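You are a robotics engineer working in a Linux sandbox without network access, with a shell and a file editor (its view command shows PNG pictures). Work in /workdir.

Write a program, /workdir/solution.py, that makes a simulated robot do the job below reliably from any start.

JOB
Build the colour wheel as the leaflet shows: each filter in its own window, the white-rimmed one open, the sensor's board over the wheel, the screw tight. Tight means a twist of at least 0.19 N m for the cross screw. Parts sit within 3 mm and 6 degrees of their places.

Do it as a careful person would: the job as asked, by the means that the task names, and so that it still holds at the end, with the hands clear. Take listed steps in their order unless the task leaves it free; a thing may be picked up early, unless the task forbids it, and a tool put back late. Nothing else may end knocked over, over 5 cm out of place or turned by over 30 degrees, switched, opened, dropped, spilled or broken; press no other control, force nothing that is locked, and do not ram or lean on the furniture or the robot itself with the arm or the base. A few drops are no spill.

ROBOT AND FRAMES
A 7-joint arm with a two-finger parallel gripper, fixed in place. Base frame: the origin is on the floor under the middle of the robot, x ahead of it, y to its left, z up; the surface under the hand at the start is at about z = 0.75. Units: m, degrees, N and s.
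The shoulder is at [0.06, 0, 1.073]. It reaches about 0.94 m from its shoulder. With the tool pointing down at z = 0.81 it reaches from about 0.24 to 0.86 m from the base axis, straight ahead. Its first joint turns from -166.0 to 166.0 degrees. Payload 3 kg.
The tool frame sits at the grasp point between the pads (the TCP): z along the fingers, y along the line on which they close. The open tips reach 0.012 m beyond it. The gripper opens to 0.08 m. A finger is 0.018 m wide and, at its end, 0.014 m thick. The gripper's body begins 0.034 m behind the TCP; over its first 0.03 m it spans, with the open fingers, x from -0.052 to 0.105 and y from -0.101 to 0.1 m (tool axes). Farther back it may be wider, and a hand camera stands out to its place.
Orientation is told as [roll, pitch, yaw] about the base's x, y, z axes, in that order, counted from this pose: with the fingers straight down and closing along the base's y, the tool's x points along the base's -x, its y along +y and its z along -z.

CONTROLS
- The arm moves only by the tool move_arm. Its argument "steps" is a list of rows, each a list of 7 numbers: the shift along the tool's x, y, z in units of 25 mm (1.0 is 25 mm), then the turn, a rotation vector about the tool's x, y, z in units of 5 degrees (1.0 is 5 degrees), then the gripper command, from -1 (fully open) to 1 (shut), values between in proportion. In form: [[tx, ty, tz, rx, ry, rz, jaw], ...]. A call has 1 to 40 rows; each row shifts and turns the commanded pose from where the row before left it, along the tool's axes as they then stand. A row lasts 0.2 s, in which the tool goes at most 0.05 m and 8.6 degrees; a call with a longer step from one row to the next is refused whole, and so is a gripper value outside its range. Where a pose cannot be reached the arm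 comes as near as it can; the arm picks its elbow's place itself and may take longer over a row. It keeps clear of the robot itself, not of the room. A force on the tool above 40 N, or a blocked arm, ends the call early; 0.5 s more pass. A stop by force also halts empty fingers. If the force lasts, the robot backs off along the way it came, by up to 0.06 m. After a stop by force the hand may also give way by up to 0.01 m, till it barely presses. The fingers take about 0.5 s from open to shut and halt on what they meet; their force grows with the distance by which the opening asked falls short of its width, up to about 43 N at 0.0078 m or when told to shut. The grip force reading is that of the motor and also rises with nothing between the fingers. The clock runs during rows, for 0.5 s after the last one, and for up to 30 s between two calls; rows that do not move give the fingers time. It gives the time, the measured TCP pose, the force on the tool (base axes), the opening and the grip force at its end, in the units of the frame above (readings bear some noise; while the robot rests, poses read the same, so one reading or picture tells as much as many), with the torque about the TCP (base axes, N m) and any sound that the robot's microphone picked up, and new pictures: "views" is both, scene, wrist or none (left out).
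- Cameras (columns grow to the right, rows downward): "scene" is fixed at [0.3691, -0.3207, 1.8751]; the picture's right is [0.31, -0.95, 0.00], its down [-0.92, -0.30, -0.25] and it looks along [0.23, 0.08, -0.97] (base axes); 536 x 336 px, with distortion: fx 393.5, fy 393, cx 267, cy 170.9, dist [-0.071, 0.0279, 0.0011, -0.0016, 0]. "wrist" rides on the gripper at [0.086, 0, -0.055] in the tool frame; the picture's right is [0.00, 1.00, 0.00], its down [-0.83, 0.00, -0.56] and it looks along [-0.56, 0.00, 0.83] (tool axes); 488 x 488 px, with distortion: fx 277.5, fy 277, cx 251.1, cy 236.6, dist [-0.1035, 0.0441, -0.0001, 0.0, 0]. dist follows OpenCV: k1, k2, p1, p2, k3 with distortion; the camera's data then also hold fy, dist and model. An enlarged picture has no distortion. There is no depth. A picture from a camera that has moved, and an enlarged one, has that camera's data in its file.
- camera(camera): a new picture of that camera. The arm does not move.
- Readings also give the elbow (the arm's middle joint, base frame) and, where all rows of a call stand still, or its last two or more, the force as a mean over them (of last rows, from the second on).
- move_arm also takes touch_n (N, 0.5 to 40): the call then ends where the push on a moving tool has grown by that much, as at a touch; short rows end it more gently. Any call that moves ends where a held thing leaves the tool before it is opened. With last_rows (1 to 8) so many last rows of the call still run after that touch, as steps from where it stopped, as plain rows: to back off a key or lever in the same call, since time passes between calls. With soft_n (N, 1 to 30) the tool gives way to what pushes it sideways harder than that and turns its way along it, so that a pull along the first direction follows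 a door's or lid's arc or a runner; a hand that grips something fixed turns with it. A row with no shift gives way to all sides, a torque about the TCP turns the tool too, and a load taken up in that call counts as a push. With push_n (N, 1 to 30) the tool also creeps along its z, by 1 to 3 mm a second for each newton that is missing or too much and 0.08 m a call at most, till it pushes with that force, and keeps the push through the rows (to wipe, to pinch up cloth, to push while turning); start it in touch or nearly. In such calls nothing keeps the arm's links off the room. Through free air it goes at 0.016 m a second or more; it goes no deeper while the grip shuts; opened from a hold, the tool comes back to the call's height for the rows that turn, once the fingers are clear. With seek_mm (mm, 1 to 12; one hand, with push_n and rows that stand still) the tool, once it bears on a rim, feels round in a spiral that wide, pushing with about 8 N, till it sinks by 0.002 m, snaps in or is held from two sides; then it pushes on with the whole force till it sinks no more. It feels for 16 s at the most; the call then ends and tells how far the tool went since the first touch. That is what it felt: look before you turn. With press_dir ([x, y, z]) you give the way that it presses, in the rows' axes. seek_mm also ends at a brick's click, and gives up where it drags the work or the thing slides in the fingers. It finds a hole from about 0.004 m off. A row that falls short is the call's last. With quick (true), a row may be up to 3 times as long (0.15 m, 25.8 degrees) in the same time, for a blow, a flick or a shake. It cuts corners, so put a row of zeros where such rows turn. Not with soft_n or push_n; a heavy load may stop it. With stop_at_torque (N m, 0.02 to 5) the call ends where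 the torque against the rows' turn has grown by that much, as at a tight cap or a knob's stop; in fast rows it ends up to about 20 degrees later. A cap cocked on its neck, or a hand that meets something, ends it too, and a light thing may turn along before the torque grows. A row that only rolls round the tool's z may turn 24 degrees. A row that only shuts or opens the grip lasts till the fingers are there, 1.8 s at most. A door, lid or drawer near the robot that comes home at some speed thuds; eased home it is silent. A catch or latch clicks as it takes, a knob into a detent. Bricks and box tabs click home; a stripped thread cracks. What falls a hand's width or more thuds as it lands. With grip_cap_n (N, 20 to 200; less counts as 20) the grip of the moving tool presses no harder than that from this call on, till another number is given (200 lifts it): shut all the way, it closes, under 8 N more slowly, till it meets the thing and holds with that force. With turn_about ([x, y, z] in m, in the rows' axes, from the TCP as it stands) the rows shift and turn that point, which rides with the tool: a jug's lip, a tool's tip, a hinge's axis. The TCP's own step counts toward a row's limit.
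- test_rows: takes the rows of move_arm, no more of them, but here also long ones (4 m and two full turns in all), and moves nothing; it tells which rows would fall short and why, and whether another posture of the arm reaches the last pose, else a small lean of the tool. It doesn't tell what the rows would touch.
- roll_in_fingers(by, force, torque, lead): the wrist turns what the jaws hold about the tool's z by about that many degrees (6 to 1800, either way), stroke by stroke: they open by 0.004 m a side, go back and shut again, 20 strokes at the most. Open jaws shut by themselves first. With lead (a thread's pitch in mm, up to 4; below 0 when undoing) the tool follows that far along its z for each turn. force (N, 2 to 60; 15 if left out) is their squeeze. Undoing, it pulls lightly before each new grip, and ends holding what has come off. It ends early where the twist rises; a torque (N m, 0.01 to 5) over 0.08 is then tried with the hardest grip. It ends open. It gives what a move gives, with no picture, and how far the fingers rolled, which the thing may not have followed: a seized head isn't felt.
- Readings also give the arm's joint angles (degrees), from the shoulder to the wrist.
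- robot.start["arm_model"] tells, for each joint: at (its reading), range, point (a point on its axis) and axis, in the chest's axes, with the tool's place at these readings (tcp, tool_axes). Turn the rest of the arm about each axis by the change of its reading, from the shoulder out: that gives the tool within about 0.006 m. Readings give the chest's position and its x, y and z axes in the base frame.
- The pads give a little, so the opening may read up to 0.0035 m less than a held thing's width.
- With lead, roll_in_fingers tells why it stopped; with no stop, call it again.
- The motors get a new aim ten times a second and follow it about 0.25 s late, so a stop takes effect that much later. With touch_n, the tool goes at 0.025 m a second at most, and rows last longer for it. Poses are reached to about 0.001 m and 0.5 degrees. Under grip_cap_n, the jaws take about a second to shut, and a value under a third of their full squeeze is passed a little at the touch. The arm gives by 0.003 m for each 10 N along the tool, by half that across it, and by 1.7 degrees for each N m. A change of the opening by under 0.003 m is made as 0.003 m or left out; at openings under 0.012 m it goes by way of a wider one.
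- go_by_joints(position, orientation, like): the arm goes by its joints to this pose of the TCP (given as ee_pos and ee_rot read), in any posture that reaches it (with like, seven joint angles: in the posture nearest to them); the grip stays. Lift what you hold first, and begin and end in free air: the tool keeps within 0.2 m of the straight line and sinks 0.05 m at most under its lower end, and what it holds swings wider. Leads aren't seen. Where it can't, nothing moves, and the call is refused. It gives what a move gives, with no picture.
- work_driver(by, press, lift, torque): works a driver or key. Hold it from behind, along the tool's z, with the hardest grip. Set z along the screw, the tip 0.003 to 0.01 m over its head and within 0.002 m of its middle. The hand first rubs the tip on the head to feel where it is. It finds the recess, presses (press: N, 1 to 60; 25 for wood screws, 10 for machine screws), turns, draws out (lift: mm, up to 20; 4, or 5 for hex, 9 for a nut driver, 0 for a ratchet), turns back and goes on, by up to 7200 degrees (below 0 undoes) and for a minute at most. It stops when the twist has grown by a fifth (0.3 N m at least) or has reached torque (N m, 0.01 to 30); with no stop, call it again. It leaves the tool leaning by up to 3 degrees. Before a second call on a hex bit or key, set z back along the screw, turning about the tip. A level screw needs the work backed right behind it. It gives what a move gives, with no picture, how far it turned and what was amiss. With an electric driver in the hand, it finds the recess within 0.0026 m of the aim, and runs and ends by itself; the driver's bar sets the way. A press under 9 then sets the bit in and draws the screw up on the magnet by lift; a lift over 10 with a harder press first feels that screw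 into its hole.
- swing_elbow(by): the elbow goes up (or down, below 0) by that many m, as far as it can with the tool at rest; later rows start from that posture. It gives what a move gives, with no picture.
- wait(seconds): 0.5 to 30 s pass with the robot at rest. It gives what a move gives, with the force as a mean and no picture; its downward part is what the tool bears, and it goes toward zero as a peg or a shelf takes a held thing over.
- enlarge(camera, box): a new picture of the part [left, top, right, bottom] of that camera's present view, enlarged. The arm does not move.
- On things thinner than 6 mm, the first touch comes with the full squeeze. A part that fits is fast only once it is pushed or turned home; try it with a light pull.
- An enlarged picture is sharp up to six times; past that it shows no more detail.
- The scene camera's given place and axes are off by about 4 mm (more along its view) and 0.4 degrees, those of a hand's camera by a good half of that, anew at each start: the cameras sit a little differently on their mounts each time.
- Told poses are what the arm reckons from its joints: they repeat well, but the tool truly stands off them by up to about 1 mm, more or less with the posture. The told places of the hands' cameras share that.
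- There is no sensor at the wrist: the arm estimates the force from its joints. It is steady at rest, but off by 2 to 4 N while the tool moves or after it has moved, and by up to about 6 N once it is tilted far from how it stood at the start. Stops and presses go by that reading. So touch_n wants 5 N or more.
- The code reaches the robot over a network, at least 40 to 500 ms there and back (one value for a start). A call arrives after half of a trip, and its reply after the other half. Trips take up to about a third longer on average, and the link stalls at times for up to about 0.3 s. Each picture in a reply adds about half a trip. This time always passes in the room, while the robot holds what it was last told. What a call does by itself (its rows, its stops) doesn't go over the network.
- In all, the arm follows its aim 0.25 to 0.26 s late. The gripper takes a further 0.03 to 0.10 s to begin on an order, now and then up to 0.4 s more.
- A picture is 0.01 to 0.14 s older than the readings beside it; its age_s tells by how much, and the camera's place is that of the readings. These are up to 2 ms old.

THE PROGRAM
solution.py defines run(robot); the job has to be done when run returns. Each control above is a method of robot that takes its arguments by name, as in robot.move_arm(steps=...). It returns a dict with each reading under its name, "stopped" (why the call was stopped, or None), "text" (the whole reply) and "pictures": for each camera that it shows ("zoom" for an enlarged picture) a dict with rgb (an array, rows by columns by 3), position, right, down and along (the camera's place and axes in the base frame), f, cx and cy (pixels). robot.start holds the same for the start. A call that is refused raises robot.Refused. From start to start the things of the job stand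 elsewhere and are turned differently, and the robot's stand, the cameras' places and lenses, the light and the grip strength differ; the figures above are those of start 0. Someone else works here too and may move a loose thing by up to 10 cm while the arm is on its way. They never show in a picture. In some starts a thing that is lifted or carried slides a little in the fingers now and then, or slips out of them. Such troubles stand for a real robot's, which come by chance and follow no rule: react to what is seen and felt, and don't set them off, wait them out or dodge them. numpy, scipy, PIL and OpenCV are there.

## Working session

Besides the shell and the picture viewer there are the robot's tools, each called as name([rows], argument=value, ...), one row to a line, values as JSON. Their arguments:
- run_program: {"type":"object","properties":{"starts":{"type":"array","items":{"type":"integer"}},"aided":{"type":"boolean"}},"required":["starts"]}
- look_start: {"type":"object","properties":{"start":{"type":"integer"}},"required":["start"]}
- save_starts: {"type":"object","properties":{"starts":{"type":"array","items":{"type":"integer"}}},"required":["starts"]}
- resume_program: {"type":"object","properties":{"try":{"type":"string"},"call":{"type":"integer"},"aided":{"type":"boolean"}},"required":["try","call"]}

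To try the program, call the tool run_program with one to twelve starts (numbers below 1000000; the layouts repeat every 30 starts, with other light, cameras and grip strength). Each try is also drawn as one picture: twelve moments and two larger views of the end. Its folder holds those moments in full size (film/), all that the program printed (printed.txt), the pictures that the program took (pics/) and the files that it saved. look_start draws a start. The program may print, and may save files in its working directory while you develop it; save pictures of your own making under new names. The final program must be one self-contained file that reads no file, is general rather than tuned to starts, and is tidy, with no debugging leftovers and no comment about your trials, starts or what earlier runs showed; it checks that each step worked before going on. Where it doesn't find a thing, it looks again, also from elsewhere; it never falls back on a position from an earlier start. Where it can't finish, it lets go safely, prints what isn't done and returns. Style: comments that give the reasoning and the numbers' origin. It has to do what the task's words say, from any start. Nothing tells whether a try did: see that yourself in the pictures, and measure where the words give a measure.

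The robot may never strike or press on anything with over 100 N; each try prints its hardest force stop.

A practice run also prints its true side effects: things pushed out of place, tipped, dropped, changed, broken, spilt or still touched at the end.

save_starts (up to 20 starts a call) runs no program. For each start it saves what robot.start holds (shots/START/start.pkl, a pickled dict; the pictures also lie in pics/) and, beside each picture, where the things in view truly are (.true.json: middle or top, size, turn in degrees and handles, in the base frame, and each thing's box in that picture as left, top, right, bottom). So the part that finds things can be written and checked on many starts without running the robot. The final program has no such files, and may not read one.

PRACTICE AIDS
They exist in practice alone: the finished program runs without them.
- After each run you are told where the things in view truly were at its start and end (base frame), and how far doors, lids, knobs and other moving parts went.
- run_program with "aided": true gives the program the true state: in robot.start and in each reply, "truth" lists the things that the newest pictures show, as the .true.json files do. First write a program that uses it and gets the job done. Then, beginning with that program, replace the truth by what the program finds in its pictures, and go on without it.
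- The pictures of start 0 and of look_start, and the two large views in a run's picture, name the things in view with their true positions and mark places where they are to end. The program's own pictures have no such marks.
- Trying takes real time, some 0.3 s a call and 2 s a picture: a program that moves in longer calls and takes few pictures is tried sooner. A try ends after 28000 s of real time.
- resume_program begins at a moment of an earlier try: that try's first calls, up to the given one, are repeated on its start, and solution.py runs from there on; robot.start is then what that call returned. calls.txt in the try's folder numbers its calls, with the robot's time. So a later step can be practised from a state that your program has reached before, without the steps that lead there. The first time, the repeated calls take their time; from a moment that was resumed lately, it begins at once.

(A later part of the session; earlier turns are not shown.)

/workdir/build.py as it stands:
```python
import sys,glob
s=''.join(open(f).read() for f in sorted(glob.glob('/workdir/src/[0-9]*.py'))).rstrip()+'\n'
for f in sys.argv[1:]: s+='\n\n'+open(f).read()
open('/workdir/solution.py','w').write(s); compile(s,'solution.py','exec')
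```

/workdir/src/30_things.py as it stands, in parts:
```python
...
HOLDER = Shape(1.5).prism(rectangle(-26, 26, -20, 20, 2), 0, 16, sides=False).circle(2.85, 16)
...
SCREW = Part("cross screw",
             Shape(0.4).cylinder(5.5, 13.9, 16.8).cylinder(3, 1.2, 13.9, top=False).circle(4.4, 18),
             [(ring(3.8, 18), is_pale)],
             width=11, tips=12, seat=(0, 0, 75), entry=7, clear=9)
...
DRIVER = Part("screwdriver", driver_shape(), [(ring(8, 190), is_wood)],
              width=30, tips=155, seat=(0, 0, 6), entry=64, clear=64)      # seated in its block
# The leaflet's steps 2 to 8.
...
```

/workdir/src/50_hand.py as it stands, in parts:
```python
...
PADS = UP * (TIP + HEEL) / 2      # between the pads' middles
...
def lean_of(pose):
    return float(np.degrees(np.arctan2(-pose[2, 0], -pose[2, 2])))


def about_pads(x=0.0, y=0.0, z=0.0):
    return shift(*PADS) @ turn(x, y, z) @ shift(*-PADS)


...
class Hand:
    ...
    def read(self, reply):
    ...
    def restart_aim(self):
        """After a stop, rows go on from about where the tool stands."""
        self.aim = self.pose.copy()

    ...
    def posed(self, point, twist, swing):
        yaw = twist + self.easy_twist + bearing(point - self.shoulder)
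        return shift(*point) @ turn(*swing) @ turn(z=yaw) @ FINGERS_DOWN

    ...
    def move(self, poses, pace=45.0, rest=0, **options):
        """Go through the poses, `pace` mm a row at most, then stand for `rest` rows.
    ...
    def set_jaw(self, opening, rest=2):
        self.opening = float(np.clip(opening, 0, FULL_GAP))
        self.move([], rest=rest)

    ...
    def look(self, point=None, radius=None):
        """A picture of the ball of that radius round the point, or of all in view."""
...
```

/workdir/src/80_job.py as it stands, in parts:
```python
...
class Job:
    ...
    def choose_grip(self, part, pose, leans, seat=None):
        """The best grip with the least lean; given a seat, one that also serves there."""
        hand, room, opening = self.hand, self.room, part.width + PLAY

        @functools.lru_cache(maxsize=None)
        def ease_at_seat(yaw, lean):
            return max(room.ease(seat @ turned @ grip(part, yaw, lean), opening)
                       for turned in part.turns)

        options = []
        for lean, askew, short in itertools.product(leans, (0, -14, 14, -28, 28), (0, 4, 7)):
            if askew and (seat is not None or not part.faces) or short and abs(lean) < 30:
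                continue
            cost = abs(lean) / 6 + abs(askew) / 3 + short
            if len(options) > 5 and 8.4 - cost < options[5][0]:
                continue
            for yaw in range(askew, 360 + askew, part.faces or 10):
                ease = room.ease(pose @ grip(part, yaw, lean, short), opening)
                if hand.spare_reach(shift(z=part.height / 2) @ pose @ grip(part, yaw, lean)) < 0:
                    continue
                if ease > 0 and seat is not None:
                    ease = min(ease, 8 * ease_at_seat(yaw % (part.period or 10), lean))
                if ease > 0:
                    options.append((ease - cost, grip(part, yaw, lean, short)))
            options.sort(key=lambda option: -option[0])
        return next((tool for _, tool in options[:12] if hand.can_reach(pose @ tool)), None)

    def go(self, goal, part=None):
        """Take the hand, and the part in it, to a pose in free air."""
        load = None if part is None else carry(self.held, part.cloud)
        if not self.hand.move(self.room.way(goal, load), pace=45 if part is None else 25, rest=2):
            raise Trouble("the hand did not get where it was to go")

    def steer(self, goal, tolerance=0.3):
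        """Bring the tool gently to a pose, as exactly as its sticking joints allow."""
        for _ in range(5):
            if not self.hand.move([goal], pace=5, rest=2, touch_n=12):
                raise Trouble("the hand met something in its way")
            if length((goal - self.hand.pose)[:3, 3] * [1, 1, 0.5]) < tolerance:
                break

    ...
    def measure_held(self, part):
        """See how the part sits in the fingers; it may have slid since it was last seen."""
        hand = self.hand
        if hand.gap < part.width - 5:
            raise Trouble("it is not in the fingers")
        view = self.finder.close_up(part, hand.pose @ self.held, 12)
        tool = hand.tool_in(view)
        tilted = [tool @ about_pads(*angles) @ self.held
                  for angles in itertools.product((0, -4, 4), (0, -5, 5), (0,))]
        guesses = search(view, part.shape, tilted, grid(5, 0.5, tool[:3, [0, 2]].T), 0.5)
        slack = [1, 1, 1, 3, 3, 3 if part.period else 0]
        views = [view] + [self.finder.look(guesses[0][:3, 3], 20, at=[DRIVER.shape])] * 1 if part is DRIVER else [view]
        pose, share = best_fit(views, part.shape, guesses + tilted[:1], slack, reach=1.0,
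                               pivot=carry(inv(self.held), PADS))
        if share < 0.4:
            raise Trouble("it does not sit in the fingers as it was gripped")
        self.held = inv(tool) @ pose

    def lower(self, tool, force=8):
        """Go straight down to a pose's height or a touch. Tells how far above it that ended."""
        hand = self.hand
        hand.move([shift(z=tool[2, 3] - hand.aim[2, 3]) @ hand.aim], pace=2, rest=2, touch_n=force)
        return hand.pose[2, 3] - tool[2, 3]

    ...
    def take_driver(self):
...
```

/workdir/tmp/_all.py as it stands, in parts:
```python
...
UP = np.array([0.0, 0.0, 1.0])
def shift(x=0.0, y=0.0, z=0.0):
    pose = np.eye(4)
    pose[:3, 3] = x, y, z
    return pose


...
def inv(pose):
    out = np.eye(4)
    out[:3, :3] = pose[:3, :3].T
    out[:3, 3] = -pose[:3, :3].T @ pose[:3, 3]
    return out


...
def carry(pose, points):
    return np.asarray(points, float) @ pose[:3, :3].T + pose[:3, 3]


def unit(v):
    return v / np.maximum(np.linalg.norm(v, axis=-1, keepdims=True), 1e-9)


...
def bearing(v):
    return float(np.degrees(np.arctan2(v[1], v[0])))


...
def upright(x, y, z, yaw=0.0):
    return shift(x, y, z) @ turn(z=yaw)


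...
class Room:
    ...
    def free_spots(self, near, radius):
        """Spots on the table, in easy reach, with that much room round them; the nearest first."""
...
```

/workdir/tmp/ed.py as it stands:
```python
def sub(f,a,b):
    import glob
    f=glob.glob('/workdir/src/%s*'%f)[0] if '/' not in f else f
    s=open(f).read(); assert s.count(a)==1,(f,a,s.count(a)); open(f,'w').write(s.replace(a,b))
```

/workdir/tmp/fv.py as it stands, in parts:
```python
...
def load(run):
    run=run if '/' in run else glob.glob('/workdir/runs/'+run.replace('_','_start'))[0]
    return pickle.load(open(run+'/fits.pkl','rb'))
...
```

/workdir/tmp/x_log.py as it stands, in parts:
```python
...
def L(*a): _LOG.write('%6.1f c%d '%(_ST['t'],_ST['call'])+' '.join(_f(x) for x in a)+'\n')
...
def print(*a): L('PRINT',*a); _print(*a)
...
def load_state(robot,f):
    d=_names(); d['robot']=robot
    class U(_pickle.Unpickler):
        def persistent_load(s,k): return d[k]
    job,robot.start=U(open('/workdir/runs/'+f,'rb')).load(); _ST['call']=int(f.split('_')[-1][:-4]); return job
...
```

View /workdir/runs/017_start0/film.png

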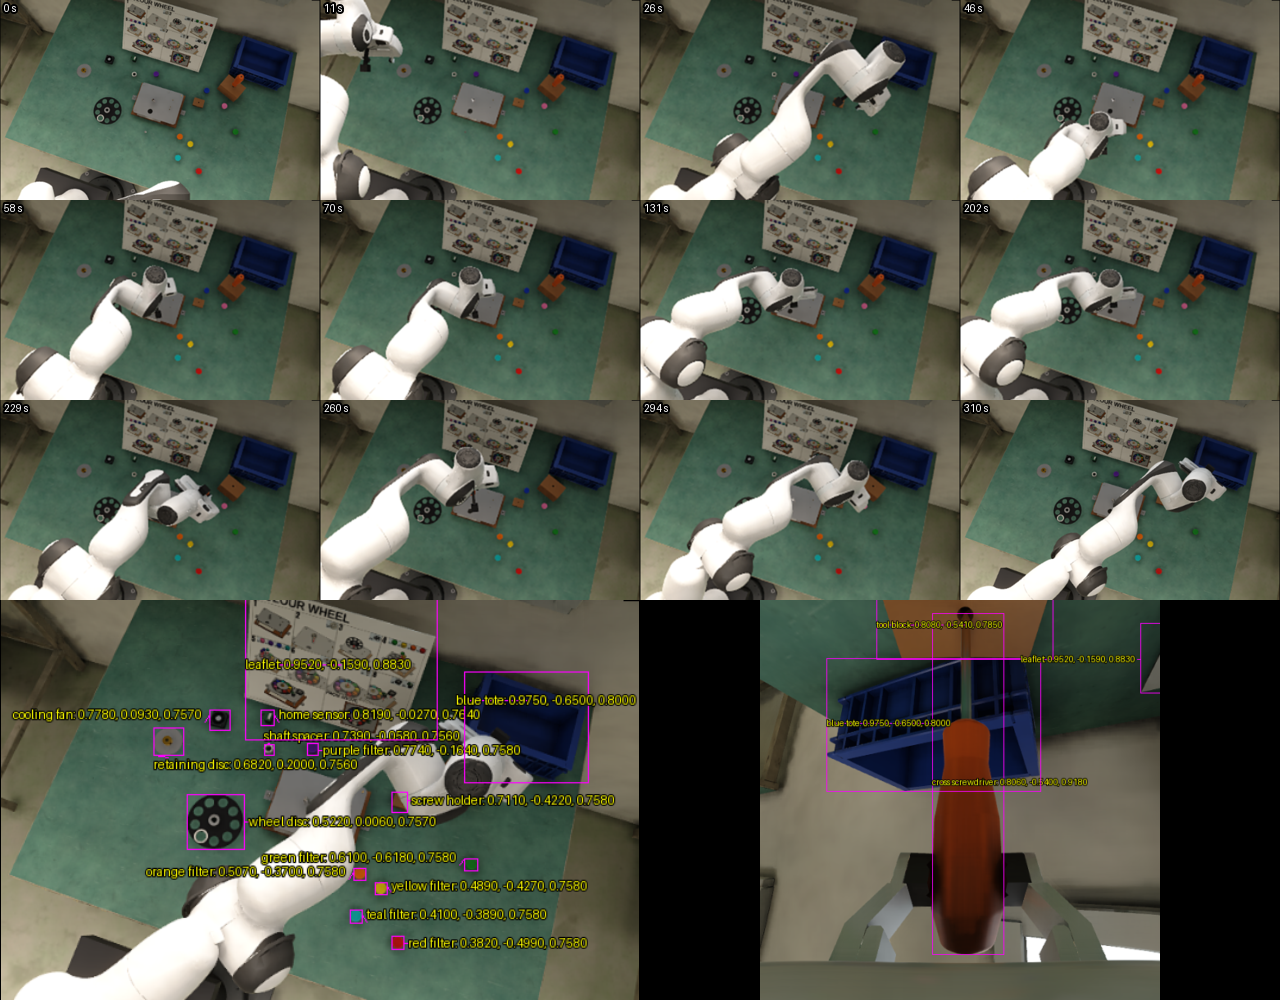

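```bash
cd /workdir && awk '/>>> take_driver/{p=1} p' runs/017_start0/log.txt | cut -c1-210
```

```text
 210.0 c63 >>> take_driver
 212.1 c64     move 6  (637.9 -418.0 1075.5) (0.0 14.9 -36.2) F (0.2 1.4 1.1) gap 27.2 
 212.1 c65   fit#21 find_fixture BLOCK 0.94 [807.40 -542.66 749.86 0.00 0.00 66.40]
 212.1 c65 find_fixture  tool block -> [807.40 -542.66 749.86 0.00 0.00 66.40]
 212.1 c66     test None every row is in reach
 212.1 c66 choose_grip screwdriver [807.40 -542.66 755.86 0.00 0.00 66.40] range(0, 70, 5) -> [0.00 2.34 167.95 97.52 97.52 -45.48] lean 50.00 twist -32.58 spare 6.91
 216.6 c67     move 16  (803.9 -540.5 966.9) (0.2 -50.0 -23.8) F (2.1 -1.4 2.1) gap 40.0 
 216.6 c68   fit#22 reach_round DRIVER.shape 0.89 [805.62 -541.54 755.87 0.23 1.11 66.40]
 218.0 c69     move 3 {'touch_n': 12} (805.5 -537.8 966.1) (-0.9 -49.3 -23.0) F (2.3 -0.8 0.9) gap 40.0 
 218.0 c69 steer [806.41 -539.45 966.12 26.47 128.67 -13.16] 2.00 -> None miss [0.23 0.11 -0.31 -0.05 -0.06 0.19]
 220.8 c70     move 11 {'touch_n': 12} (806.2 -538.2 923.6) (-0.9 -49.3 -23.0) F (2.6 -1.5 0.6) gap 40.0 
 220.8 c70 steer [806.41 -539.45 923.82 26.47 128.67 -13.16] 0.50 -> None miss [-0.14 0.02 0.42 -0.05 -0.06 0.19]
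 222.0 c71     move 2  (806.2 -538.1 923.2) (-1.6 -49.5 -22.5) F (2.5 -2.2 -0.1) gap 31.0 
 224.9 c72     move 12  (807.1 -537.0 999.2) (-1.1 -49.3 -22.9) F (2.6 -1.4 -1.4) gap 31.0 
 224.9 c74   fit#23 measure_held DRIVER.shape 0.87 [808.29 -540.25 830.80 -0.18 0.73 66.46]
 224.9 c74 measure_held screwdriver -> None [-125.97 0.27 -111.01 38.82 38.58 83.90] gap 31.00
 224.9 c75 >>> swivel [0.00 0.00 166.80 0.00 180.00 0.00]
 229.3 c76     move 15  (691.5 -408.2 950.3) (-0.7 -49.4 -32.2) F (1.2 -1.8 -0.1) gap 31.0 
 229.3 c78   fit#24 measure_held DRIVER.shape 0.78 [692.47 -410.47 782.20 0.17 0.59 57.48]
 229.3 c78 measure_held screwdriver -> None [-126.22 0.40 -110.49 39.06 38.86 83.83] gap 31.00
 231.4 c79     move 5 {'touch_n': 12} (690.6 -407.8 938.6) (-0.1 -49.7 -32.6) F (1.3 -1.3 -0.2) gap 31.0 
 232.6 c80     move 3 {'touch_n': 12} (690.6 -407.8 938.7) (-0.1 -49.7 -32.6) F (1.5 -1.1 -0.1) gap 31.0 
 233.8 c81     move 3 {'touch_n': 12} (691.7 -407.9 938.2) (-0.6 -50.1 -32.7) F (1.9 -1.5 0.8) gap 31.0 
 235.0 c82     move 3 {'touch_n': 12} (691.6 -408.0 938.1) (-0.6 -50.1 -32.7) F (2.3 -1.6 0.8) gap 31.0 
 236.2 c83     move 3 {'touch_n': 12} (691.3 -408.2 937.8) (0.4 -50.1 -33.2) F (0.9 -0.7 0.6) gap 31.0 
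 236.2 c83 steer [691.59 -409.35 938.34 37.14 125.80 -17.37] -> None miss [0.12 -0.04 0.62 -0.24 -0.21 0.23]
 238.7 c84     move 10 {'touch_n': 8} (690.8 -408.5 925.3) (0.5 -50.1 -33.2) F (0.8 -0.6 3.5) gap 31.0 
 238.7 c84 lower [691.59 -409.35 923.34 37.14 125.80 -17.37] -> 2.01
 240.1 c85     move 4  (690.9 -408.4 925.2) (0.4 -50.2 -33.2) F (0.9 -0.8 4.5) gap 31.4 
 246.3 c86     move 28  (691.7 -409.8 926.5) (0.1 -0.2 -33.1) F (0.5 1.1 7.5) gap 31.4 
 247.3 c87     move 2  (691.7 -410.2 926.4) (0.3 -0.1 -33.1) F (1.6 0.2 7.1) gap 31.0 
 248.8 c88     move 5  (692.7 -409.5 944.4) (0.4 0.2 -33.1) F (1.4 1.3 0.2) gap 31.0 
 248.8 c90   fit#25 measure_held DRIVER.shape 0.85 [699.51 -412.23 775.99 -0.89 -1.21 57.27]
 248.8 c90 measure_held screwdriver -> None [6.81 1.04 -168.45 -0.92 -1.34 90.33] gap 31.00
 248.8 c90 swivel [0.00 0.00 166.80 0.00 180.00 0.00] -> None
 248.8 c90 >>> drive 0.30
 253.4 c91     move 17  (618.4 -203.5 1019.1) (0.0 0.1 25.4) F (1.7 1.2 0.2) gap 31.0 
 253.4 c93   fit#26 measure_held DRIVER.shape 0.93 [620.99 -202.63 850.03 1.13 1.03 115.80]
 253.4 c93 measure_held screwdriver -> None [2.87 1.08 -168.90 1.20 0.63 90.34] gap 31.00
 255.7 c94     move 5 {'touch_n': 12} (622.0 -202.3 1009.7) (0.0 0.1 25.4) F (1.6 0.2 0.6) gap 31.0 
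 256.9 c95     move 3 {'touch_n': 12} (622.0 -202.3 1009.7) (0.0 0.1 25.4) F (1.9 0.4 0.9) gap 31.0 
 258.0 c96     move 3 {'touch_n': 12} (623.1 -202.2 1010.3) (0.0 0.1 25.4) F (1.4 0.7 0.9) gap 31.0 
 259.2 c97     move 3 {'touch_n': 12} (622.6 -202.2 1009.8) (0.0 0.1 25.4) F (1.2 0.8 0.9) gap 31.0 
 260.4 c98     move 3 {'touch_n': 12} (622.7 -202.2 1009.8) (0.0 0.1 25.4) F (1.1 1.0 1.0) gap 31.0 
 260.4 c98 steer [622.92 -203.34 1009.93 39.59 -175.59 -0.00] -> None miss [-0.23 -0.40 0.08 -0.00 0.10 0.01]
 278.7 c100     work 0 {'by': 3600, 'press': 10, 'lift': 4, 'torque': 0.3} (625.2 -199.1 1003.4) (-0.6 0.6 0.0) F (2.4 1.9 2.0) gap 31.0 turned: 5.0 | stopped: the twist has grown
 280.2 c102     move 4  (624.7 -199.2 1018.0) (-0.6 0.6 -0.1) F (1.2 0.3 0.8) gap 31.0 
 280.2 c103   fit#27 inspect SCREW.shape 0.81 [625.87 -201.29 817.30 -0.01 0.36 -19.62]
 280.2 c103 inspect cross screw [624.99 -201.09 819.23 0.11 0.18 -19.62] -> [625.87 -201.29 817.30 -0.01 0.36 -19.62] off [-0.16 0.26 -8.48 -0.13 0.45 70.38]
 280.2 c103 drive 0.30 -> None
 280.2 c103 >>> swivel [0.00 2.34 167.95 97.52 97.52 -45.48]
 284.7 c104     move 18  (689.2 -406.7 951.3) (-0.3 -1.2 -32.7) F (2.0 -0.4 -0.2) gap 31.0 
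 284.7 c106   fit#28 measure_held DRIVER.shape 0.87 [694.42 -411.13 782.50 -0.03 0.04 57.64]
 284.7 c106 measure_held screwdriver -> None [2.20 0.84 -168.68 1.24 0.78 90.34] gap 31.00
 286.9 c107     move 5 {'touch_n': 12} (688.4 -406.8 938.8) (-0.1 -1.3 -33.1) F (1.7 1.1 -0.1) gap 31.0 
 288.1 c108     move 3 {'touch_n': 12} (688.4 -406.7 938.7) (-0.1 -1.3 -33.1) F (1.8 0.7 -0.1) gap 31.0 
 289.3 c109     move 3 {'touch_n': 12} (688.6 -406.5 939.4) (-0.1 -1.3 -33.1) F (1.9 0.7 0.7) gap 31.0 
 289.3 c109 steer [689.34 -407.68 939.21 50.69 171.51 -1.00] -> None miss [-0.01 -0.26 -0.24 -0.18 -0.02 0.17]
 291.9 c110     move 10 {'touch_n': 8} (688.7 -406.8 926.6) (0.0 -1.3 -33.1) F (0.6 1.0 5.5) gap 31.0 
 291.9 c110 lower [689.34 -407.68 924.21 50.69 171.51 -1.00] -> 2.44
 293.7 c111     move 4  (688.6 -406.7 926.6) (0.0 -1.3 -33.1) F (1.2 0.9 2.2) gap 31.4 
 299.9 c112     move 28  (687.5 -405.1 923.1) (-0.1 -50.1 -32.9) F (2.0 -1.2 -0.4) gap 31.4 
 301.0 c113     move 2  (686.5 -405.5 922.9) (-0.1 -50.1 -32.9) F (2.4 -1.6 0.1) gap 30.7 
 302.6 c114     move 5  (686.5 -405.4 942.9) (-0.1 -50.0 -32.9) F (1.9 -1.2 -0.8) gap 30.7 
 302.6 c116   fit#29 measure_held DRIVER.shape 0.74 [710.01 -422.37 780.14 -7.61 -3.83 57.21]
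 302.6 c116 measure_held screwdriver -> None [-106.19 -0.41 -126.03 32.76 32.85 85.86] gap 30.70
 302.6 c116 swivel [0.00 2.34 167.95 97.52 97.52 -45.48] -> None
 302.6 c116 >>> return_driver [0.00 2.34 167.95 97.52 97.52 -45.48]
 306.9 c117     move 15  (802.5 -538.1 996.9) (-0.3 -42.0 -23.3) F (1.8 -0.7 -1.1) gap 30.7 
 306.9 c119   fit#30 measure_held DRIVER.shape 0.96 [810.00 -543.37 831.48 -1.98 -0.80 66.75]
 306.9 c119 measure_held screwdriver -> None [-103.77 -0.52 -128.41 31.33 31.43 86.25] gap 30.70
 309.0 c120     move 4 {'touch_n': 12} (802.7 -538.2 987.7) (-0.2 -40.1 -23.5) F (3.1 -1.3 0.5) gap 30.7 
 309.8 c121     move 3 {'touch_n': 12} (802.7 -538.2 987.6) (-0.2 -40.1 -23.4) F (3.2 -1.2 0.8) gap 30.7 out of reach, approached as far as the arm can: row 1 (row 1: the arm is stretched; short by 0.003 m and 
 309.8 c121 Traceback (most recent call last):
  File "solution.py", line 1649, in run
    try: _run(_Robot(robot))
         ~~~~^^^^^^^^^^^^^^^
  File "solution.py", line 1552, in run
    job.return_driver(hold)
    ~~~~~~~~~~~~~~~~~^^^^^^
  File "solution.py", line 1629, in g
    L('>>>',name,*a); save_state(self); return _f(self,*a,**k)
                                               ~~^^^^^^^^^^^^^
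  File "solution.py", line 1528, in return_driver
    self.steer(shift(z=DRIVER.entry + 3) @ seat @ inv(self.held))
    ~~~~~~~~~~^^^^^^^^^^^^^^^^^^^^^^^^^^^^^^^^^^^^^^^^^^^^^^^^^^^
  File "solution.py", line 1575, in g
    r=f(self,*a,**k); L(name,*a,'->',r,*(extra(self,a,r) if extra else [])); return r
  File "solution.py", line 1323, in steer
    raise Trouble("the hand met something in its way")
<run_path>.Trouble: the hand met something in its way

 309.8 c121 END cpu 15.02
```

```bash
cd /workdir && cat > tmp/x_exp.py <<'E'
def tr(robot,tag):
    o=robot.camera(camera='wrist')
    for t in o.get('truth',[]):
        if 'screw' in t['name'] and 'holder' not in t['name']: L('TRUTH',tag,repr({k:v for k,v in t.items() if k not in('box','size')}))
def run(robot):
    job=load_state(robot,'017_start0/state_90.pkl'); h=job.hand
    head = carry(job.room.fitted[SCREW], UP * SCREW.height)
    tool = h.posed(head, 0, np.zeros(3))
    def tool_at(height):
        return shift(*(head + UP * height - carry(tool, job.held[:3, 3]))) @ tool
    for t in (0.12,0.2,0.3,0.3,0.45,0.8,0.8):
        job.go(tool_at(15), DRIVER); job.measure_held(DRIVER); tr(robot,'before'); job.finder.look(head,10)
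        job.steer(tool_at(5),1.0)
        r=h.read(robot.work_driver(by=720, press=10, lift=4, torque=t)); L(r['text'].replace('\n',' | '))
        h.restart_aim(); h.move([shift(z=15) @ h.aim], pace=8, rest=2)
    tr(robot,'end')
E
python3 build.py tmp/x_exp.py tmp/x_log.py
```

```text
(no output)
```

resume_program(try="017_start0", call=90, aided=true)

```text
start 0: the program ran to its end; ended at 350 s after 41 calls; force stops 0; side effects: none; picture: runs/018_start0/film.png
truly, at the start (base frame, m): shaft spacer middle [0.739, -0.058, 0.756], turned -115.0 degrees; wheel disc middle [0.522, 0.006, 0.757], turned -112.0 degrees; red filter middle [0.382, -0.499, 0.758], turned 90.0 degrees; orange filter middle [0.507, -0.37, 0.758], turned 102.0 degrees; yellow filter middle [0.489, -0.427, 0.758], turned 168.0 degrees; green filter middle [0.61, -0.618, 0.758], turned 48.0 degrees; teal filter middle [0.41, -0.389, 0.758], turned 165.0 degrees; blue filter middle [0.768, -0.432, 0.758], turned -92.0 degrees; purple filter middle [0.774, -0.164, 0.758], turned 78.0 degrees; pink filter middle [0.718, -0.536, 0.758], turned 72.0 degrees; retaining disc middle [0.682, 0.2, 0.756], turned 83.0 degrees; home sensor middle [0.819, -0.027, 0.764], turned -92.0 degrees; cooling fan middle [0.778, 0.093, 0.757], turned 92.0 degrees; cross screw middle [0.478, -0.207, 0.759], turned 81.0 degrees
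truly, at the end (base frame, m): shaft spacer middle [0.739, -0.058, 0.756], turned -115.0 degrees; wheel disc middle [0.522, 0.006, 0.757], turned -112.0 degrees; red filter middle [0.382, -0.499, 0.758], turned 90.0 degrees; orange filter middle [0.507, -0.37, 0.758], turned 102.0 degrees; yellow filter middle [0.489, -0.427, 0.758], turned 168.0 degrees; green filter middle [0.61, -0.618, 0.758], turned 48.0 degrees; teal filter middle [0.41, -0.389, 0.758], turned 165.0 degrees; blue filter middle [0.768, -0.432, 0.758], turned -92.0 degrees; purple filter middle [0.774, -0.164, 0.758], turned 78.0 degrees; pink filter middle [0.718, -0.536, 0.758], turned 72.0 degrees; retaining disc middle [0.682, 0.2, 0.756], turned 83.0 degrees; home sensor middle [0.819, -0.027, 0.764], turned -92.0 degrees; cooling fan middle [0.778, 0.093, 0.757], turned 92.0 degrees; cross screw middle [0.625, -0.2, 0.829], turned 91.0 degrees; cross screwdriver middle [0.641, -0.222, 0.926], turned -89.0 degrees; screw holder middle [0.694, -0.409, 0.758], turned -90.0 degrees
CRASH  return r
  File "solution.py", line 1355, in measure_held
    raise Trouble("it is not in the fingers")
<run_path>.Trouble: it is not in the fingers
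```

```bash
cd /workdir && grep -E "TRUTH|work|time:|measure_held s" runs/018_start0/log.txt | cut -c1-420
```

```text
 253.2 c93 measure_held screwdriver -> None [3.06 1.10 -168.84 1.11 0.53 90.34] gap 31.00
 253.2 c94 TRUTH before {'name': 'cross screw', 'centre': [0.625, -0.2, 0.829], 'yaw': 113.0, 'tilt': 0, 'foot_top_z': [0.82, 0.838]}
 253.2 c94 TRUTH before {'name': 'cross screwdriver', 'centre': [0.623, -0.201, 0.945], 'yaw': -62.0, 'tilt': 2, 'foot_top_z': [0.85, 1.041]}
 275.3 c97     work 0 {'by': 720, 'press': 10, 'lift': 4, 'torque': 0.12} (624.6 -198.2 1003.4) (-1.0 0.5 9.5) F (0.3 1.1 0.5) gap 31.0 turned: 5.0 | stopped: the twist has grown
 275.3 c97 time: 275.3 | ee_pos: [0.6246, -0.1982, 1.0034] | ee_rot: [-1.0, 0.5, 9.5] | contact_force: [0.3, 1.1, 0.5] | ft_torque: [-0.15, 0.02, 0.15] | finger_gap: 0.031 | gripper_force: 40.4 | joint angles: [5.9, 13.8, -26.4, 112.6, 6.1, 55.1, -32.9] | elbow: [0.21, -0.0209, 1.3621] | chest position: [0.0001, -0.0001, 1.073] | chest axes: [[1.0, 0.0, 0.0], [0.0, 1.0, 0.0], [0.0, 0.0, 1.0]] | turned: 5.0 | stopped:
 278.5 c101 measure_held screwdriver -> None [1.48 1.02 -169.07 1.77 1.24 90.34] gap 31.00
 278.5 c102 TRUTH before {'name': 'cross screw', 'centre': [0.625, -0.2, 0.829], 'yaw': 101.0, 'tilt': 0, 'foot_top_z': [0.82, 0.838]}
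 278.5 c102 TRUTH before {'name': 'cross screwdriver', 'centre': [0.626, -0.2, 0.946], 'yaw': -63.0, 'tilt': 2, 'foot_top_z': [0.851, 1.042]}
 291.2 c105     work 0 {'by': 720, 'press': 10, 'lift': 4, 'torque': 0.2} (626.9 -198.5 1003.3) (-0.7 1.0 -1.0) F (0.7 0.8 1.9) gap 31.0 turned: 0.0 | stopped: the twist has grown
 291.2 c105 time: 291.2 | ee_pos: [0.6269, -0.1985, 1.0033] | ee_rot: [-0.7, 1.0, -1.0] | contact_force: [0.7, 0.8, 1.9] | ft_torque: [0.11, 0.08, 0.16] | finger_gap: 0.031 | gripper_force: 40.4 | joint angles: [5.8, 14.7, -26.5, 111.3, 6.6, 56.4, -22.6] | elbow: [0.214, -0.021, 1.3599] | chest position: [0.0001, -0.0001, 1.073] | chest axes: [[1.0, 0.0, 0.0], [0.0, 1.0, 0.0], [0.0, 0.0, 1.0]] | turned: 0.0 | stopped
 294.7 c109 measure_held screwdriver -> None [0.22 0.78 -169.07 2.21 1.80 90.33] gap 31.00
 294.7 c110 TRUTH before {'name': 'cross screw', 'centre': [0.625, -0.2, 0.829], 'yaw': 92.0, 'tilt': 0, 'foot_top_z': [0.82, 0.838]}
 294.7 c110 TRUTH before {'name': 'cross screwdriver', 'centre': [0.628, -0.199, 0.946], 'yaw': -62.0, 'tilt': 2, 'foot_top_z': [0.851, 1.042]}
 307.9 c113     work 0 {'by': 720, 'press': 10, 'lift': 4, 'torque': 0.3} (627.3 -196.1 1003.2) (-1.4 0.3 -9.5) F (0.9 1.5 1.2) gap 28.8 turned: 0.0 | stopped: the twist has grown
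 307.9 c113 time: 307.9 | ee_pos: [0.6273, -0.1961, 1.0032] | ee_rot: [-1.4, 0.3, -9.5] | contact_force: [0.9, 1.5, 1.2] | ft_torque: [-0.19, 0.02, 0.24] | finger_gap: 0.0288 | gripper_force: 42.5 | joint angles: [6.0, 14.3, -26.2, 112.0, 5.9, 55.4, -13.5] | elbow: [0.2129, -0.0211, 1.3611] | chest position: [0.0001, -0.0001, 1.073] | chest axes: [[1.0, 0.0, 0.0], [0.0, 1.0, -0.0001], [0.0, 0.0001, 1.0]] | turned: 0.
 311.9 c117 measure_held screwdriver -> None [0.06 -0.01 -168.92 2.71 2.35 90.33] gap 28.80
 311.9 c118 TRUTH before {'name': 'cross screw', 'centre': [0.625, -0.2, 0.829], 'yaw': 91.0, 'tilt': 0, 'foot_top_z': [0.82, 0.838]}
 311.9 c118 TRUTH before {'name': 'cross screwdriver', 'centre': [0.63, -0.199, 0.947], 'yaw': -51.0, 'tilt': 4, 'foot_top_z': [0.851, 1.043]}
 326.1 c121     work 0 {'by': 720, 'press': 10, 'lift': 4, 'torque': 0.3} (628.0 -197.2 1002.7) (-0.9 0.2 -32.6) F (-0.8 1.7 1.2) gap 27.2 turned: 4.0 | stopped: the twist has grown
 326.1 c121 time: 326.1 | ee_pos: [0.628, -0.1972, 1.0027] | ee_rot: [-0.9, 0.2, -32.6] | contact_force: [-0.8, 1.7, 1.2] | ft_torque: [0.07, -0.05, 0.26] | finger_gap: 0.0272 | gripper_force: 34.9 | joint angles: [6.9, 14.8, -27.5, 111.5, 7.2, 56.0, 8.8] | elbow: [0.2149, -0.0199, 1.3601] | chest position: [0.0, 0.0, 1.073] | chest axes: [[1.0, 0.0, 0.0001], [0.0, 1.0, -0.0001], [-0.0001, 0.0001, 1.0]] | turned: 4.0
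 330.5 c125 measure_held screwdriver -> None [0.26 -1.41 -168.46 3.09 3.89 90.31] gap 26.90
 330.5 c126 TRUTH before {'name': 'cross screw', 'centre': [0.625, -0.2, 0.829], 'yaw': 91.0, 'tilt': 0, 'foot_top_z': [0.82, 0.838]}
 330.5 c126 TRUTH before {'name': 'cross screwdriver', 'centre': [0.632, -0.197, 0.946], 'yaw': -34.0, 'tilt': 5, 'foot_top_z': [0.85, 1.043]}
 345.6 c129     work 0 {'by': 720, 'press': 10, 'lift': 4, 'torque': 0.45} (628.0 -196.7 1002.2) (-1.0 0.4 -39.1) F (2.5 -0.5 1.5) gap 6.1 turned: 4.0 | stopped: the twist has grown
 345.6 c129 time: 345.6 | ee_pos: [0.628, -0.1967, 1.0022] | ee_rot: [-1.0, 0.4, -39.1] | contact_force: [2.5, -0.5, 1.5] | ft_torque: [0.11, 0.25, 0.26] | finger_gap: 0.0061 | gripper_force: 0.5 | joint angles: [6.4, 14.9, -26.9, 111.4, 7.1, 56.2, 15.3] | elbow: [0.2152, -0.02, 1.3602] | chest position: [0.0002, -0.0001, 1.073] | chest axes: [[1.0, 0.0, -0.0001], [0.0, 1.0, 0.0], [0.0001, 0.0, 1.0]] | turned: 4.0 | 
```

```bash
cd /workdir && ls runs/016_start3 shots | head -50 | tr '\n' ' '; python3 - <<'E'
import json,glob,numpy as np
for s in range(30):
    f=glob.glob(f'/workdir/shots/{s}/**/*scene*.true.json',recursive=True)
    if not f: continue
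    d=json.load(open(f[0])); d=d if isinstance(d,list) else d.get('things',d)
    D={t['name']:t for t in d}
    a,b=D.get('cross screwdriver'),D.get('tool block')
    if a and b:
        c=np.array(a['centre']); print(s,a['yaw'],b.get('yaw'),'r %.3f'%np.hypot(c[0]-.06,c[1]),'bearing %.0f'%np.degrees(np.arctan2(c[1],c[0]-.06)),end=' ; ')
E
grep -E "work|measure_held s" runs/016_start3/log.txt | cut -c1-200
```

```text
runs/016_start3: calls.txt film film.png fits.pkl log.txt pics printed.txt solution.py  shots: 0 1 10 11 12 13 14 15 16 17 18 19 2 20 21 22 23 24 25 26 27 28 29 3 4 5 6 7 8 9 3 -91.0 -91.0 r 0.736 bearing -6 ; 
```

```bash
cd /workdir && ls shots/5 shots/5/pics; python3 - <<'E'
import json,glob,numpy as np
for s in range(30):
    for f in glob.glob(f'/workdir/shots/{s}/**/*scene*.true.json',recursive=True):
        d=json.load(open(f)); d=d if isinstance(d,list) else d.get('things',d)
        print(s,[(t['name'][:7],t.get('yaw')) for t in d if 'driver' in t['name'] or 'block' in t['name']],end=' ')
E
echo; grep -hE "work|measure_held s|find_fixture" runs/01[456]*/log.txt | cut -c1-200
```

```text
shots/5:
pics
start.pkl

shots/5/pics:
000_scene.json
000_scene.png
000_scene.true.json
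000_wrist.json
000_wrist.png
000_wrist.true.json
0 [] 1 [] 2 [] 3 [('cross s', -91.0), ('tool bl', -91.0)] 4 [] 5 [] 6 [] 7 [] 8 [] 9 [] 10 [] 11 [('cross s', -68.0)] 12 [] 13 [] 14 [] 15 [] 16 [] 17 [('cross s', -44.0)] 18 [] 19 [] 20 [] 21 [] 22 [] 23 [('cross s', -82.0)] 24 [] 25 [] 26 [] 27 [] 28 [] 29 [] 
 188.9 c61   fit#20 find_fixture HOLDER 1.00 [744.66 92.39 751.52 0.00 0.00 90.12]
 188.9 c61 find_fixture  holder -> [744.66 92.39 751.52 0.00 0.00 90.12]
 192.6 c63   fit#21 find_fixture BLOCK 0.98 [792.25 -77.72 750.06 0.00 0.00 89.19]
 192.6 c63 find_fixture  tool block -> [792.25 -77.72 750.06 0.00 0.00 89.19]
 210.4 c75 measure_held screwdriver -> None [1.30 -0.45 -167.13 -0.54 -0.70 50.09] gap 29.30
 216.8 c78 measure_held screwdriver -> None [-0.32 -0.66 -167.42 -0.48 -0.50 50.09] gap 27.40
 279.9 c85     work 0 {'by': 3600, 'press': 10, 'lift': 4, 'torque': 0.3} (676.0 298.6 1006.3) (-0.7 -1.3 -64.4) F (-0.9 -0.2 -2.4) gap 27.2 turned: 541.0
 287.3 c90 measure_held screwdriver -> None [-3.06 0.50 -166.94 0.08 -0.18 50.09] gap 27.20
 324.2 c97     work 0 {'by': 3600, 'press': 10, 'lift': 4, 'torque': 0.5} (676.0 300.0 1000.0) (0.3 -1.9 33.1) F (-1.5 -0.7 -0.2) gap 29.1 turned: 227.0 | stopped: the twist has grown
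 332.0 c102 measure_held screwdriver -> None [-1.77 0.15 -166.26 -0.37 -0.85 50.09] gap 28.90
```

```bash
cd /workdir && python3 - <<'E'
import sys; sys.path.insert(0,'tmp')
from ed import sub
sub('30','width=30, tips=155, seat=(0, 0, 6), entry=64, clear=64)      # seated in its block','width=28, tips=155, seat=(0, 0, 6), entry=64, clear=64, faces=60)')
sub('80','if askew and (seat is not None or not part.faces) or','if askew and (seat is not None or not part.period) or')
sub('80','''        views = [view] + [self.finder.look(guesses[0][:3, 3], 20, at=[DRIVER.shape])] * 1 if part is DRIVER else [view]
''','''        views = [view]
        if part is DRIVER:      # its tip matters most, and is small in a picture of the whole
            views.append(self.finder.look(guesses[0][:3, 3], 20, at=[DRIVER.shape]))
''')
E
cat > tmp/x_exp.py <<'E'
def tr(robot,tag):
    o=robot.camera(camera='wrist')
    for t in o.get('truth',[]):
        if 'screw' in t['name']: L('TRUTH',tag,repr([v for k,v in t.items() if k not in('box','size')]))
def off(job,tag):
    p=carry(inv(job.held),PADS); t=inv(job.held)
    L('OFF',tag,'lean',float(np.degrees(np.arctan2(-job.held[0,2],-job.held[2,2]))),'pads x',float(p[:2]@unit(np.array([t[1,1],-t[0,1]]))),'z',p[2],'gap',job.hand.gap)
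def swiv(job,spot,lean,squeeze):
    hand=job.hand
    yaw = bearing(spot - hand.shoulder) + 90
    socket = upright(*spot, yaw - bearing(inv(job.held)[:3, 1]))
    job.go(shift(z=15) @ socket @ inv(job.held), DRIVER)
    job.lower(shift(z=-6) @ socket @ inv(job.held))
    if squeeze: hand.set_jaw(hand.gap - squeeze, rest=4)
    start = hand.aim
    angle = lean - lean_of(inv(job.held))
    pose = hand.pose @ job.held
    hand.move([shift(z=-2*f)@start @ about_pads(y=-angle*f) for f in np.linspace(0, 1, int(abs(angle) / 3) + 2)],rest=2)
    hand.set_jaw(0)
    job.held = inv(hand.pose) @ pose
    hand.move([shift(z=20) @ hand.aim], pace=8, rest=2)
    job.measure_held(DRIVER); off(job,'swivel %s %s'%(lean,squeeze))
def run(robot):
    job=load_state(robot,'017_start0/state_63.pkl'); h=job.hand; room=job.room
    hold=job.take_driver(); off(job,'taken')
    spot=room.free_spots(h.pose[:3,3],30)[0]
    for sq in (0,3):
        swiv(job,spot,0,sq); tr(robot,'a'); swiv(job,spot,55,sq)
    swiv(job,spot,0,0)
    socket = room.fixtures[HOLDER] @ shift(z=16)
    socket = upright(*socket[:3, 3], bearing(socket[:3, 3] - h.shoulder) + 90 - bearing(inv(job.held)[:3, 1]))
    job.go(shift(z=15) @ socket @ inv(job.held), DRIVER)
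    job.measure_held(DRIVER); off(job,'over holder')
    job.steer(shift(z=3) @ socket @ inv(job.held))
    job.lower(shift(z=-14) @ socket @ inv(job.held))
    tr(robot,'in'); h.set_jaw(h.gap+2,rest=6); tr(robot,'loose'); h.set_jaw(36,rest=6); tr(robot,'open')
E
python3 build.py tmp/x_exp.py tmp/x_log.py
```

```text
(no output)
```

resume_program(try="017_start0", call=63, aided=true)

```text
start 0: the program ran to its end; ended at 240 s after 18 calls; force stops 0; side effects: cw tools pz is still touched; picture: runs/019_start0/film.png
truly, at the start (base frame, m): shaft spacer middle [0.739, -0.058, 0.756], turned -115.0 degrees; wheel disc middle [0.522, 0.006, 0.757], turned -112.0 degrees; red filter middle [0.382, -0.499, 0.758], turned 90.0 degrees; orange filter middle [0.507, -0.37, 0.758], turned 102.0 degrees; yellow filter middle [0.489, -0.427, 0.758], turned 168.0 degrees; green filter middle [0.61, -0.618, 0.758], turned 48.0 degrees; teal filter middle [0.41, -0.389, 0.758], turned 165.0 degrees; blue filter middle [0.768, -0.432, 0.758], turned -92.0 degrees; purple filter middle [0.774, -0.164, 0.758], turned 78.0 degrees; pink filter middle [0.718, -0.536, 0.758], turned 72.0 degrees; retaining disc middle [0.682, 0.2, 0.756], turned 83.0 degrees; home sensor middle [0.819, -0.027, 0.764], turned -92.0 degrees; cooling fan middle [0.778, 0.093, 0.757], turned 92.0 degrees; cross screw middle [0.478, -0.207, 0.759], turned 81.0 degrees
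truly, at the end (base frame, m): shaft spacer middle [0.739, -0.058, 0.756], turned -115.0 degrees; wheel disc middle [0.522, 0.006, 0.757], turned -112.0 degrees; red filter middle [0.382, -0.499, 0.758], turned 90.0 degrees; orange filter middle [0.507, -0.37, 0.758], turned 102.0 degrees; yellow filter middle [0.489, -0.427, 0.758], turned 168.0 degrees; green filter middle [0.61, -0.618, 0.758], turned 48.0 degrees; teal filter middle [0.41, -0.389, 0.758], turned 165.0 degrees; blue filter middle [0.768, -0.432, 0.758], turned -92.0 degrees; purple filter middle [0.774, -0.164, 0.758], turned 78.0 degrees; pink filter middle [0.718, -0.536, 0.758], turned 72.0 degrees; retaining disc middle [0.682, 0.2, 0.756], turned 83.0 degrees; home sensor middle [0.819, -0.027, 0.764], turned -92.0 degrees; cooling fan middle [0.778, 0.093, 0.757], turned 92.0 degrees; cross screwdriver middle [0.597, -0.39, 0.887], turned -105.0 degrees; screw holder middle [0.695, -0.41, 0.758], turned -90.0 degrees; tool block middle [0.808, -0.541, 0.785], turned -114.0 degrees
CRASH asure_held
    raise Trouble("it does not sit in the fingers as it was gripped")
<run_path>.Trouble: it does not sit in the fingers as it was gripped
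```

```bash
cd /workdir && grep -E "TRUTH|OFF|choose|lower|move (1[6-9]|2.) " runs/019_start0/log.txt | cut -c1-170
```

```text
 211.9 c66 choose_grip screwdriver [807.45 -542.83 755.85 0.00 0.00 66.41] range(0, 70, 5) -> [1.17 2.02 167.95 124.95 72.14 -58.27] lean 50.00 twist -62.65 spare 4.95
 216.5 c67     move 16  (804.5 -539.9 966.6) (0.1 -49.8 -53.9) F (1.8 -0.6 2.5) gap 38.1 
 221.9 c71     move 2  (806.2 -537.0 924.7) (-0.8 -50.2 -53.1) F (1.6 -1.3 2.5) gap 27.2 
 224.8 c74 OFF taken lean 50.82 pads x -1.41 z 167.05 gap 27.20
 229.4 c75     move 16  (639.0 -419.6 933.2) (-0.1 -51.0 -35.9) F (2.4 -1.5 -0.8) gap 27.2 
 232.2 c76 lower [639.53 -421.10 912.98 40.34 124.03 -19.06] -> 5.67
 236.8 c77     move 20  (640.8 -421.5 917.3) (-0.1 -0.5 -35.9) F (-0.1 0.6 0.2) gap 27.2 
 237.8 c78     move 2  (640.8 -421.5 917.4) (-0.1 -0.5 -35.9) F (-0.5 0.7 0.1) gap 27.2 
```

```bash
cd /workdir && python3 - <<'E'
import sys; sys.path.insert(0,'tmp')
from ed import sub
sub('tmp/x_exp.py','for sq in (0,3):','for sq in (1,0.2):')
sub('tmp/x_exp.py','swiv(job,spot,0,0)','swiv(job,spot,0,0.5)')
sub('tmp/x_exp.py','shift(z=-2*f)','shift(z=-1.5-3*f)')
E
python3 build.py tmp/x_exp.py tmp/x_log.py
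```

```text
(no output)
```

resume_program(try="017_start0", call=63, aided=true)

```text
start 0: the program ran to its end; ended at 288 s after 49 calls; force stops 0; side effects: cw tools pz is still touched; picture: runs/020_start0/film.png
truly, at the start (base frame, m): shaft spacer middle [0.739, -0.058, 0.756], turned -115.0 degrees; wheel disc middle [0.522, 0.006, 0.757], turned -112.0 degrees; red filter middle [0.382, -0.499, 0.758], turned 90.0 degrees; orange filter middle [0.507, -0.37, 0.758], turned 102.0 degrees; yellow filter middle [0.489, -0.427, 0.758], turned 168.0 degrees; green filter middle [0.61, -0.618, 0.758], turned 48.0 degrees; teal filter middle [0.41, -0.389, 0.758], turned 165.0 degrees; blue filter middle [0.768, -0.432, 0.758], turned -92.0 degrees; purple filter middle [0.774, -0.164, 0.758], turned 78.0 degrees; pink filter middle [0.718, -0.536, 0.758], turned 72.0 degrees; retaining disc middle [0.682, 0.2, 0.756], turned 83.0 degrees; home sensor middle [0.819, -0.027, 0.764], turned -92.0 degrees; cooling fan middle [0.778, 0.093, 0.757], turned 92.0 degrees; cross screw middle [0.478, -0.207, 0.759], turned 81.0 degrees
truly, at the end (base frame, m): shaft spacer middle [0.739, -0.058, 0.756], turned -115.0 degrees; wheel disc middle [0.522, 0.006, 0.757], turned -112.0 degrees; red filter middle [0.382, -0.499, 0.758], turned 90.0 degrees; orange filter middle [0.507, -0.37, 0.758], turned 102.0 degrees; yellow filter middle [0.489, -0.427, 0.758], turned 168.0 degrees; green filter middle [0.61, -0.618, 0.758], turned 48.0 degrees; teal filter middle [0.41, -0.389, 0.758], turned 165.0 degrees; blue filter middle [0.768, -0.432, 0.758], turned -92.0 degrees; purple filter middle [0.774, -0.164, 0.758], turned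 78.0 degrees; pink filter middle [0.718, -0.536, 0.758], turned 72.0 degrees; retaining disc middle [0.682, 0.2, 0.756], turned 83.0 degrees; home sensor middle [0.819, -0.027, 0.764], turned -92.0 degrees; cooling fan middle [0.778, 0.093, 0.757], turned 92.0 degrees; cross screwdriver middle [0.676, -0.446, 0.883], turned -104.0 degrees; screw holder middle [0.695, -0.41, 0.758], turned -90.0 degrees; tool block middle [0.808, -0.542, 0.785], turned -114.0 degrees
CRASH asure_held
    raise Trouble("it does not sit in the fingers as it was gripped")
<run_path>.Trouble: it does not sit in the fingers as it was gripped
```

```bash
cd /workdir && grep -E "TRUTH|OFF|lower|move (4|1[6-9]|2.) " runs/020_start0/log.txt | cut -c1-170
```

```text
 216.5 c67     move 16  (805.4 -539.8 966.2) (-0.2 -49.9 -53.7) F (1.6 -0.6 2.1) gap 38.1 
 226.6 c75     move 2  (806.9 -536.7 924.3) (-0.9 -49.4 -52.9) F (3.1 -1.6 0.4) gap 27.2 
 229.5 c78 OFF taken lean 49.33 pads x -0.94 z 167.28 gap 27.20
 234.2 c79     move 16  (639.0 -419.2 934.9) (0.2 -49.1 -36.1) F (1.5 -1.6 1.2) gap 27.2 
 237.1 c80 lower [639.96 -421.40 913.27 40.83 125.41 -18.55] -> 5.28
 238.5 c81     move 4  (639.5 -419.6 918.5) (0.2 -49.1 -36.1) F (0.7 -0.9 1.8) gap 27.5 
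 243.1 c82     move 20  (641.2 -421.4 916.6) (0.2 0.0 -35.9) F (0.4 0.3 7.6) gap 27.5 
 244.1 c83     move 2  (641.1 -421.4 916.6) (0.2 -0.1 -35.9) F (0.6 0.6 7.8) gap 27.2 
 245.7 c86 OFF swivel 0 1 lean 2.17 pads x -8.44 z 164.53 gap 27.20
 245.7 c87 TRUTH a ['cross screwdriver', [0.646, -0.424, 0.863], -96.0, 3, [0.767, 0.959]]
 245.7 c87 TRUTH a ['screw holder', [0.695, -0.41, 0.758], -90.0, 0, [0.75, 0.766]]
 251.2 c89 lower [635.62 -418.35 911.58 54.98 169.20 -0.91] -> 4.97
 252.9 c90     move 4  (635.4 -417.0 916.5) (-0.1 -2.1 -35.9) F (2.1 -1.6 1.6) gap 27.5 
 257.7 c91     move 21  (633.1 -415.1 907.6) (0.2 -55.1 -36.3) F (3.4 -2.3 4.2) gap 27.2 
 258.9 c92     move 2  (633.2 -415.0 907.6) (0.1 -55.1 -36.3) F (2.8 -2.1 4.6) gap 26.9 
 260.5 c95 OFF swivel 55 1 lean 56.19 pads x -6.48 z 150.17 gap 26.90
 265.0 c97 lower [635.30 -418.00 895.86 38.73 118.92 -20.48] -> 11.49
 266.4 c98     move 4  (635.1 -416.8 907.3) (0.4 -56.2 -36.1) F (1.0 -0.8 0.6) gap 26.9 
 271.4 c99     move 22  (638.0 -419.5 909.5) (0.2 -0.7 -36.1) F (2.1 -1.4 9.1) gap 26.9 
 272.3 c100     move 2  (637.8 -419.4 909.5) (0.2 -0.6 -36.1) F (1.8 -1.3 9.2) gap 26.9 
 273.9 c103 OFF swivel 0 0.2 lean 2.50 pads x -5.32 z 155.70 gap 26.90
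 273.9 c104 TRUTH a ['cross screwdriver', [0.64, -0.42, 0.859], -96.0, 3, [0.763, 0.955]]
 273.9 c104 TRUTH a ['screw holder', [0.695, -0.41, 0.758], -90.0, 0, [0.75, 0.766]]
 279.1 c106 lower [638.16 -420.13 902.75 54.89 168.96 -1.36] -> 6.90
 280.5 c107     move 4  (637.8 -418.8 909.6) (-0.2 -1.9 -36.1) F (0.5 -0.9 2.2) gap 26.9 
 285.3 c108     move 21  (636.3 -416.9 903.6) (-0.2 -54.1 -36.1) F (3.7 -2.6 -0.7) gap 26.9 
 286.3 c109     move 2  (636.3 -416.9 903.6) (-0.2 -54.1 -36.1) F (3.7 -2.7 -0.8) gap 26.9 
```

```bash
cd /workdir && python3 - <<'E'
import re
s=open('tmp/x_exp.py').read()
a=s.index('    spot=room.free_spots'); b=s.index('    socket = room.fixtures[HOLDER]')
s=s[:a]+s[b:]
s=s.replace("tr(robot,'open')","tr(robot,'open'); robot.wait(seconds=5); tr(robot,'later')")
open('tmp/x_exp.py','w').write(s)
E
python3 build.py tmp/x_exp.py tmp/x_log.py
```

```text
(no output)
```

resume_program(try="017_start0", call=63, aided=true)

```text
start 0: the program ran to its end; ended at 246 s after 25 calls; force stops 0; side effects: none; picture: runs/021_start0/film.png
truly, at the start (base frame, m): shaft spacer middle [0.739, -0.058, 0.756], turned -115.0 degrees; wheel disc middle [0.522, 0.006, 0.757], turned -112.0 degrees; red filter middle [0.382, -0.499, 0.758], turned 90.0 degrees; orange filter middle [0.507, -0.37, 0.758], turned 102.0 degrees; yellow filter middle [0.489, -0.427, 0.758], turned 168.0 degrees; green filter middle [0.61, -0.618, 0.758], turned 48.0 degrees; teal filter middle [0.41, -0.389, 0.758], turned 165.0 degrees; blue filter middle [0.768, -0.432, 0.758], turned -92.0 degrees; purple filter middle [0.774, -0.164, 0.758], turned 78.0 degrees; pink filter middle [0.718, -0.536, 0.758], turned 72.0 degrees; retaining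 disc middle [0.682, 0.2, 0.756], turned 83.0 degrees; home sensor middle [0.819, -0.027, 0.764], turned -92.0 degrees; cooling fan middle [0.778, 0.093, 0.757], turned 92.0 degrees; cross screw middle [0.478, -0.207, 0.759], turned 81.0 degrees
truly, at the end (base frame, m): shaft spacer middle [0.739, -0.058, 0.756], turned -115.0 degrees; wheel disc middle [0.522, 0.006, 0.757], turned -112.0 degrees; red filter middle [0.382, -0.499, 0.758], turned 90.0 degrees; orange filter middle [0.507, -0.37, 0.758], turned 102.0 degrees; yellow filter middle [0.489, -0.427, 0.758], turned 168.0 degrees; green filter middle [0.61, -0.618, 0.758], turned 48.0 degrees; teal filter middle [0.41, -0.389, 0.758], turned 165.0 degrees; blue filter middle [0.768, -0.432, 0.758], turned -92.0 degrees; purple filter middle [0.774, -0.164, 0.758], turned 78.0 degrees; pink filter middle [0.718, -0.536, 0.758], turned 72.0 degrees; retaining disc middle [0.682, 0.2, 0.756], turned 83.0 degrees; home sensor middle [0.819, -0.027, 0.764], turned -92.0 degrees; cooling fan middle [0.778, 0.093, 0.757], turned 92.0 degrees; cross screwdriver middle [0.694, -0.41, 0.853], turned -93.0 degrees; screw holder middle [0.695, -0.411, 0.758], turned -90.0 degrees; tool block middle [0.808, -0.541, 0.785], turned -114.0 degrees
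```

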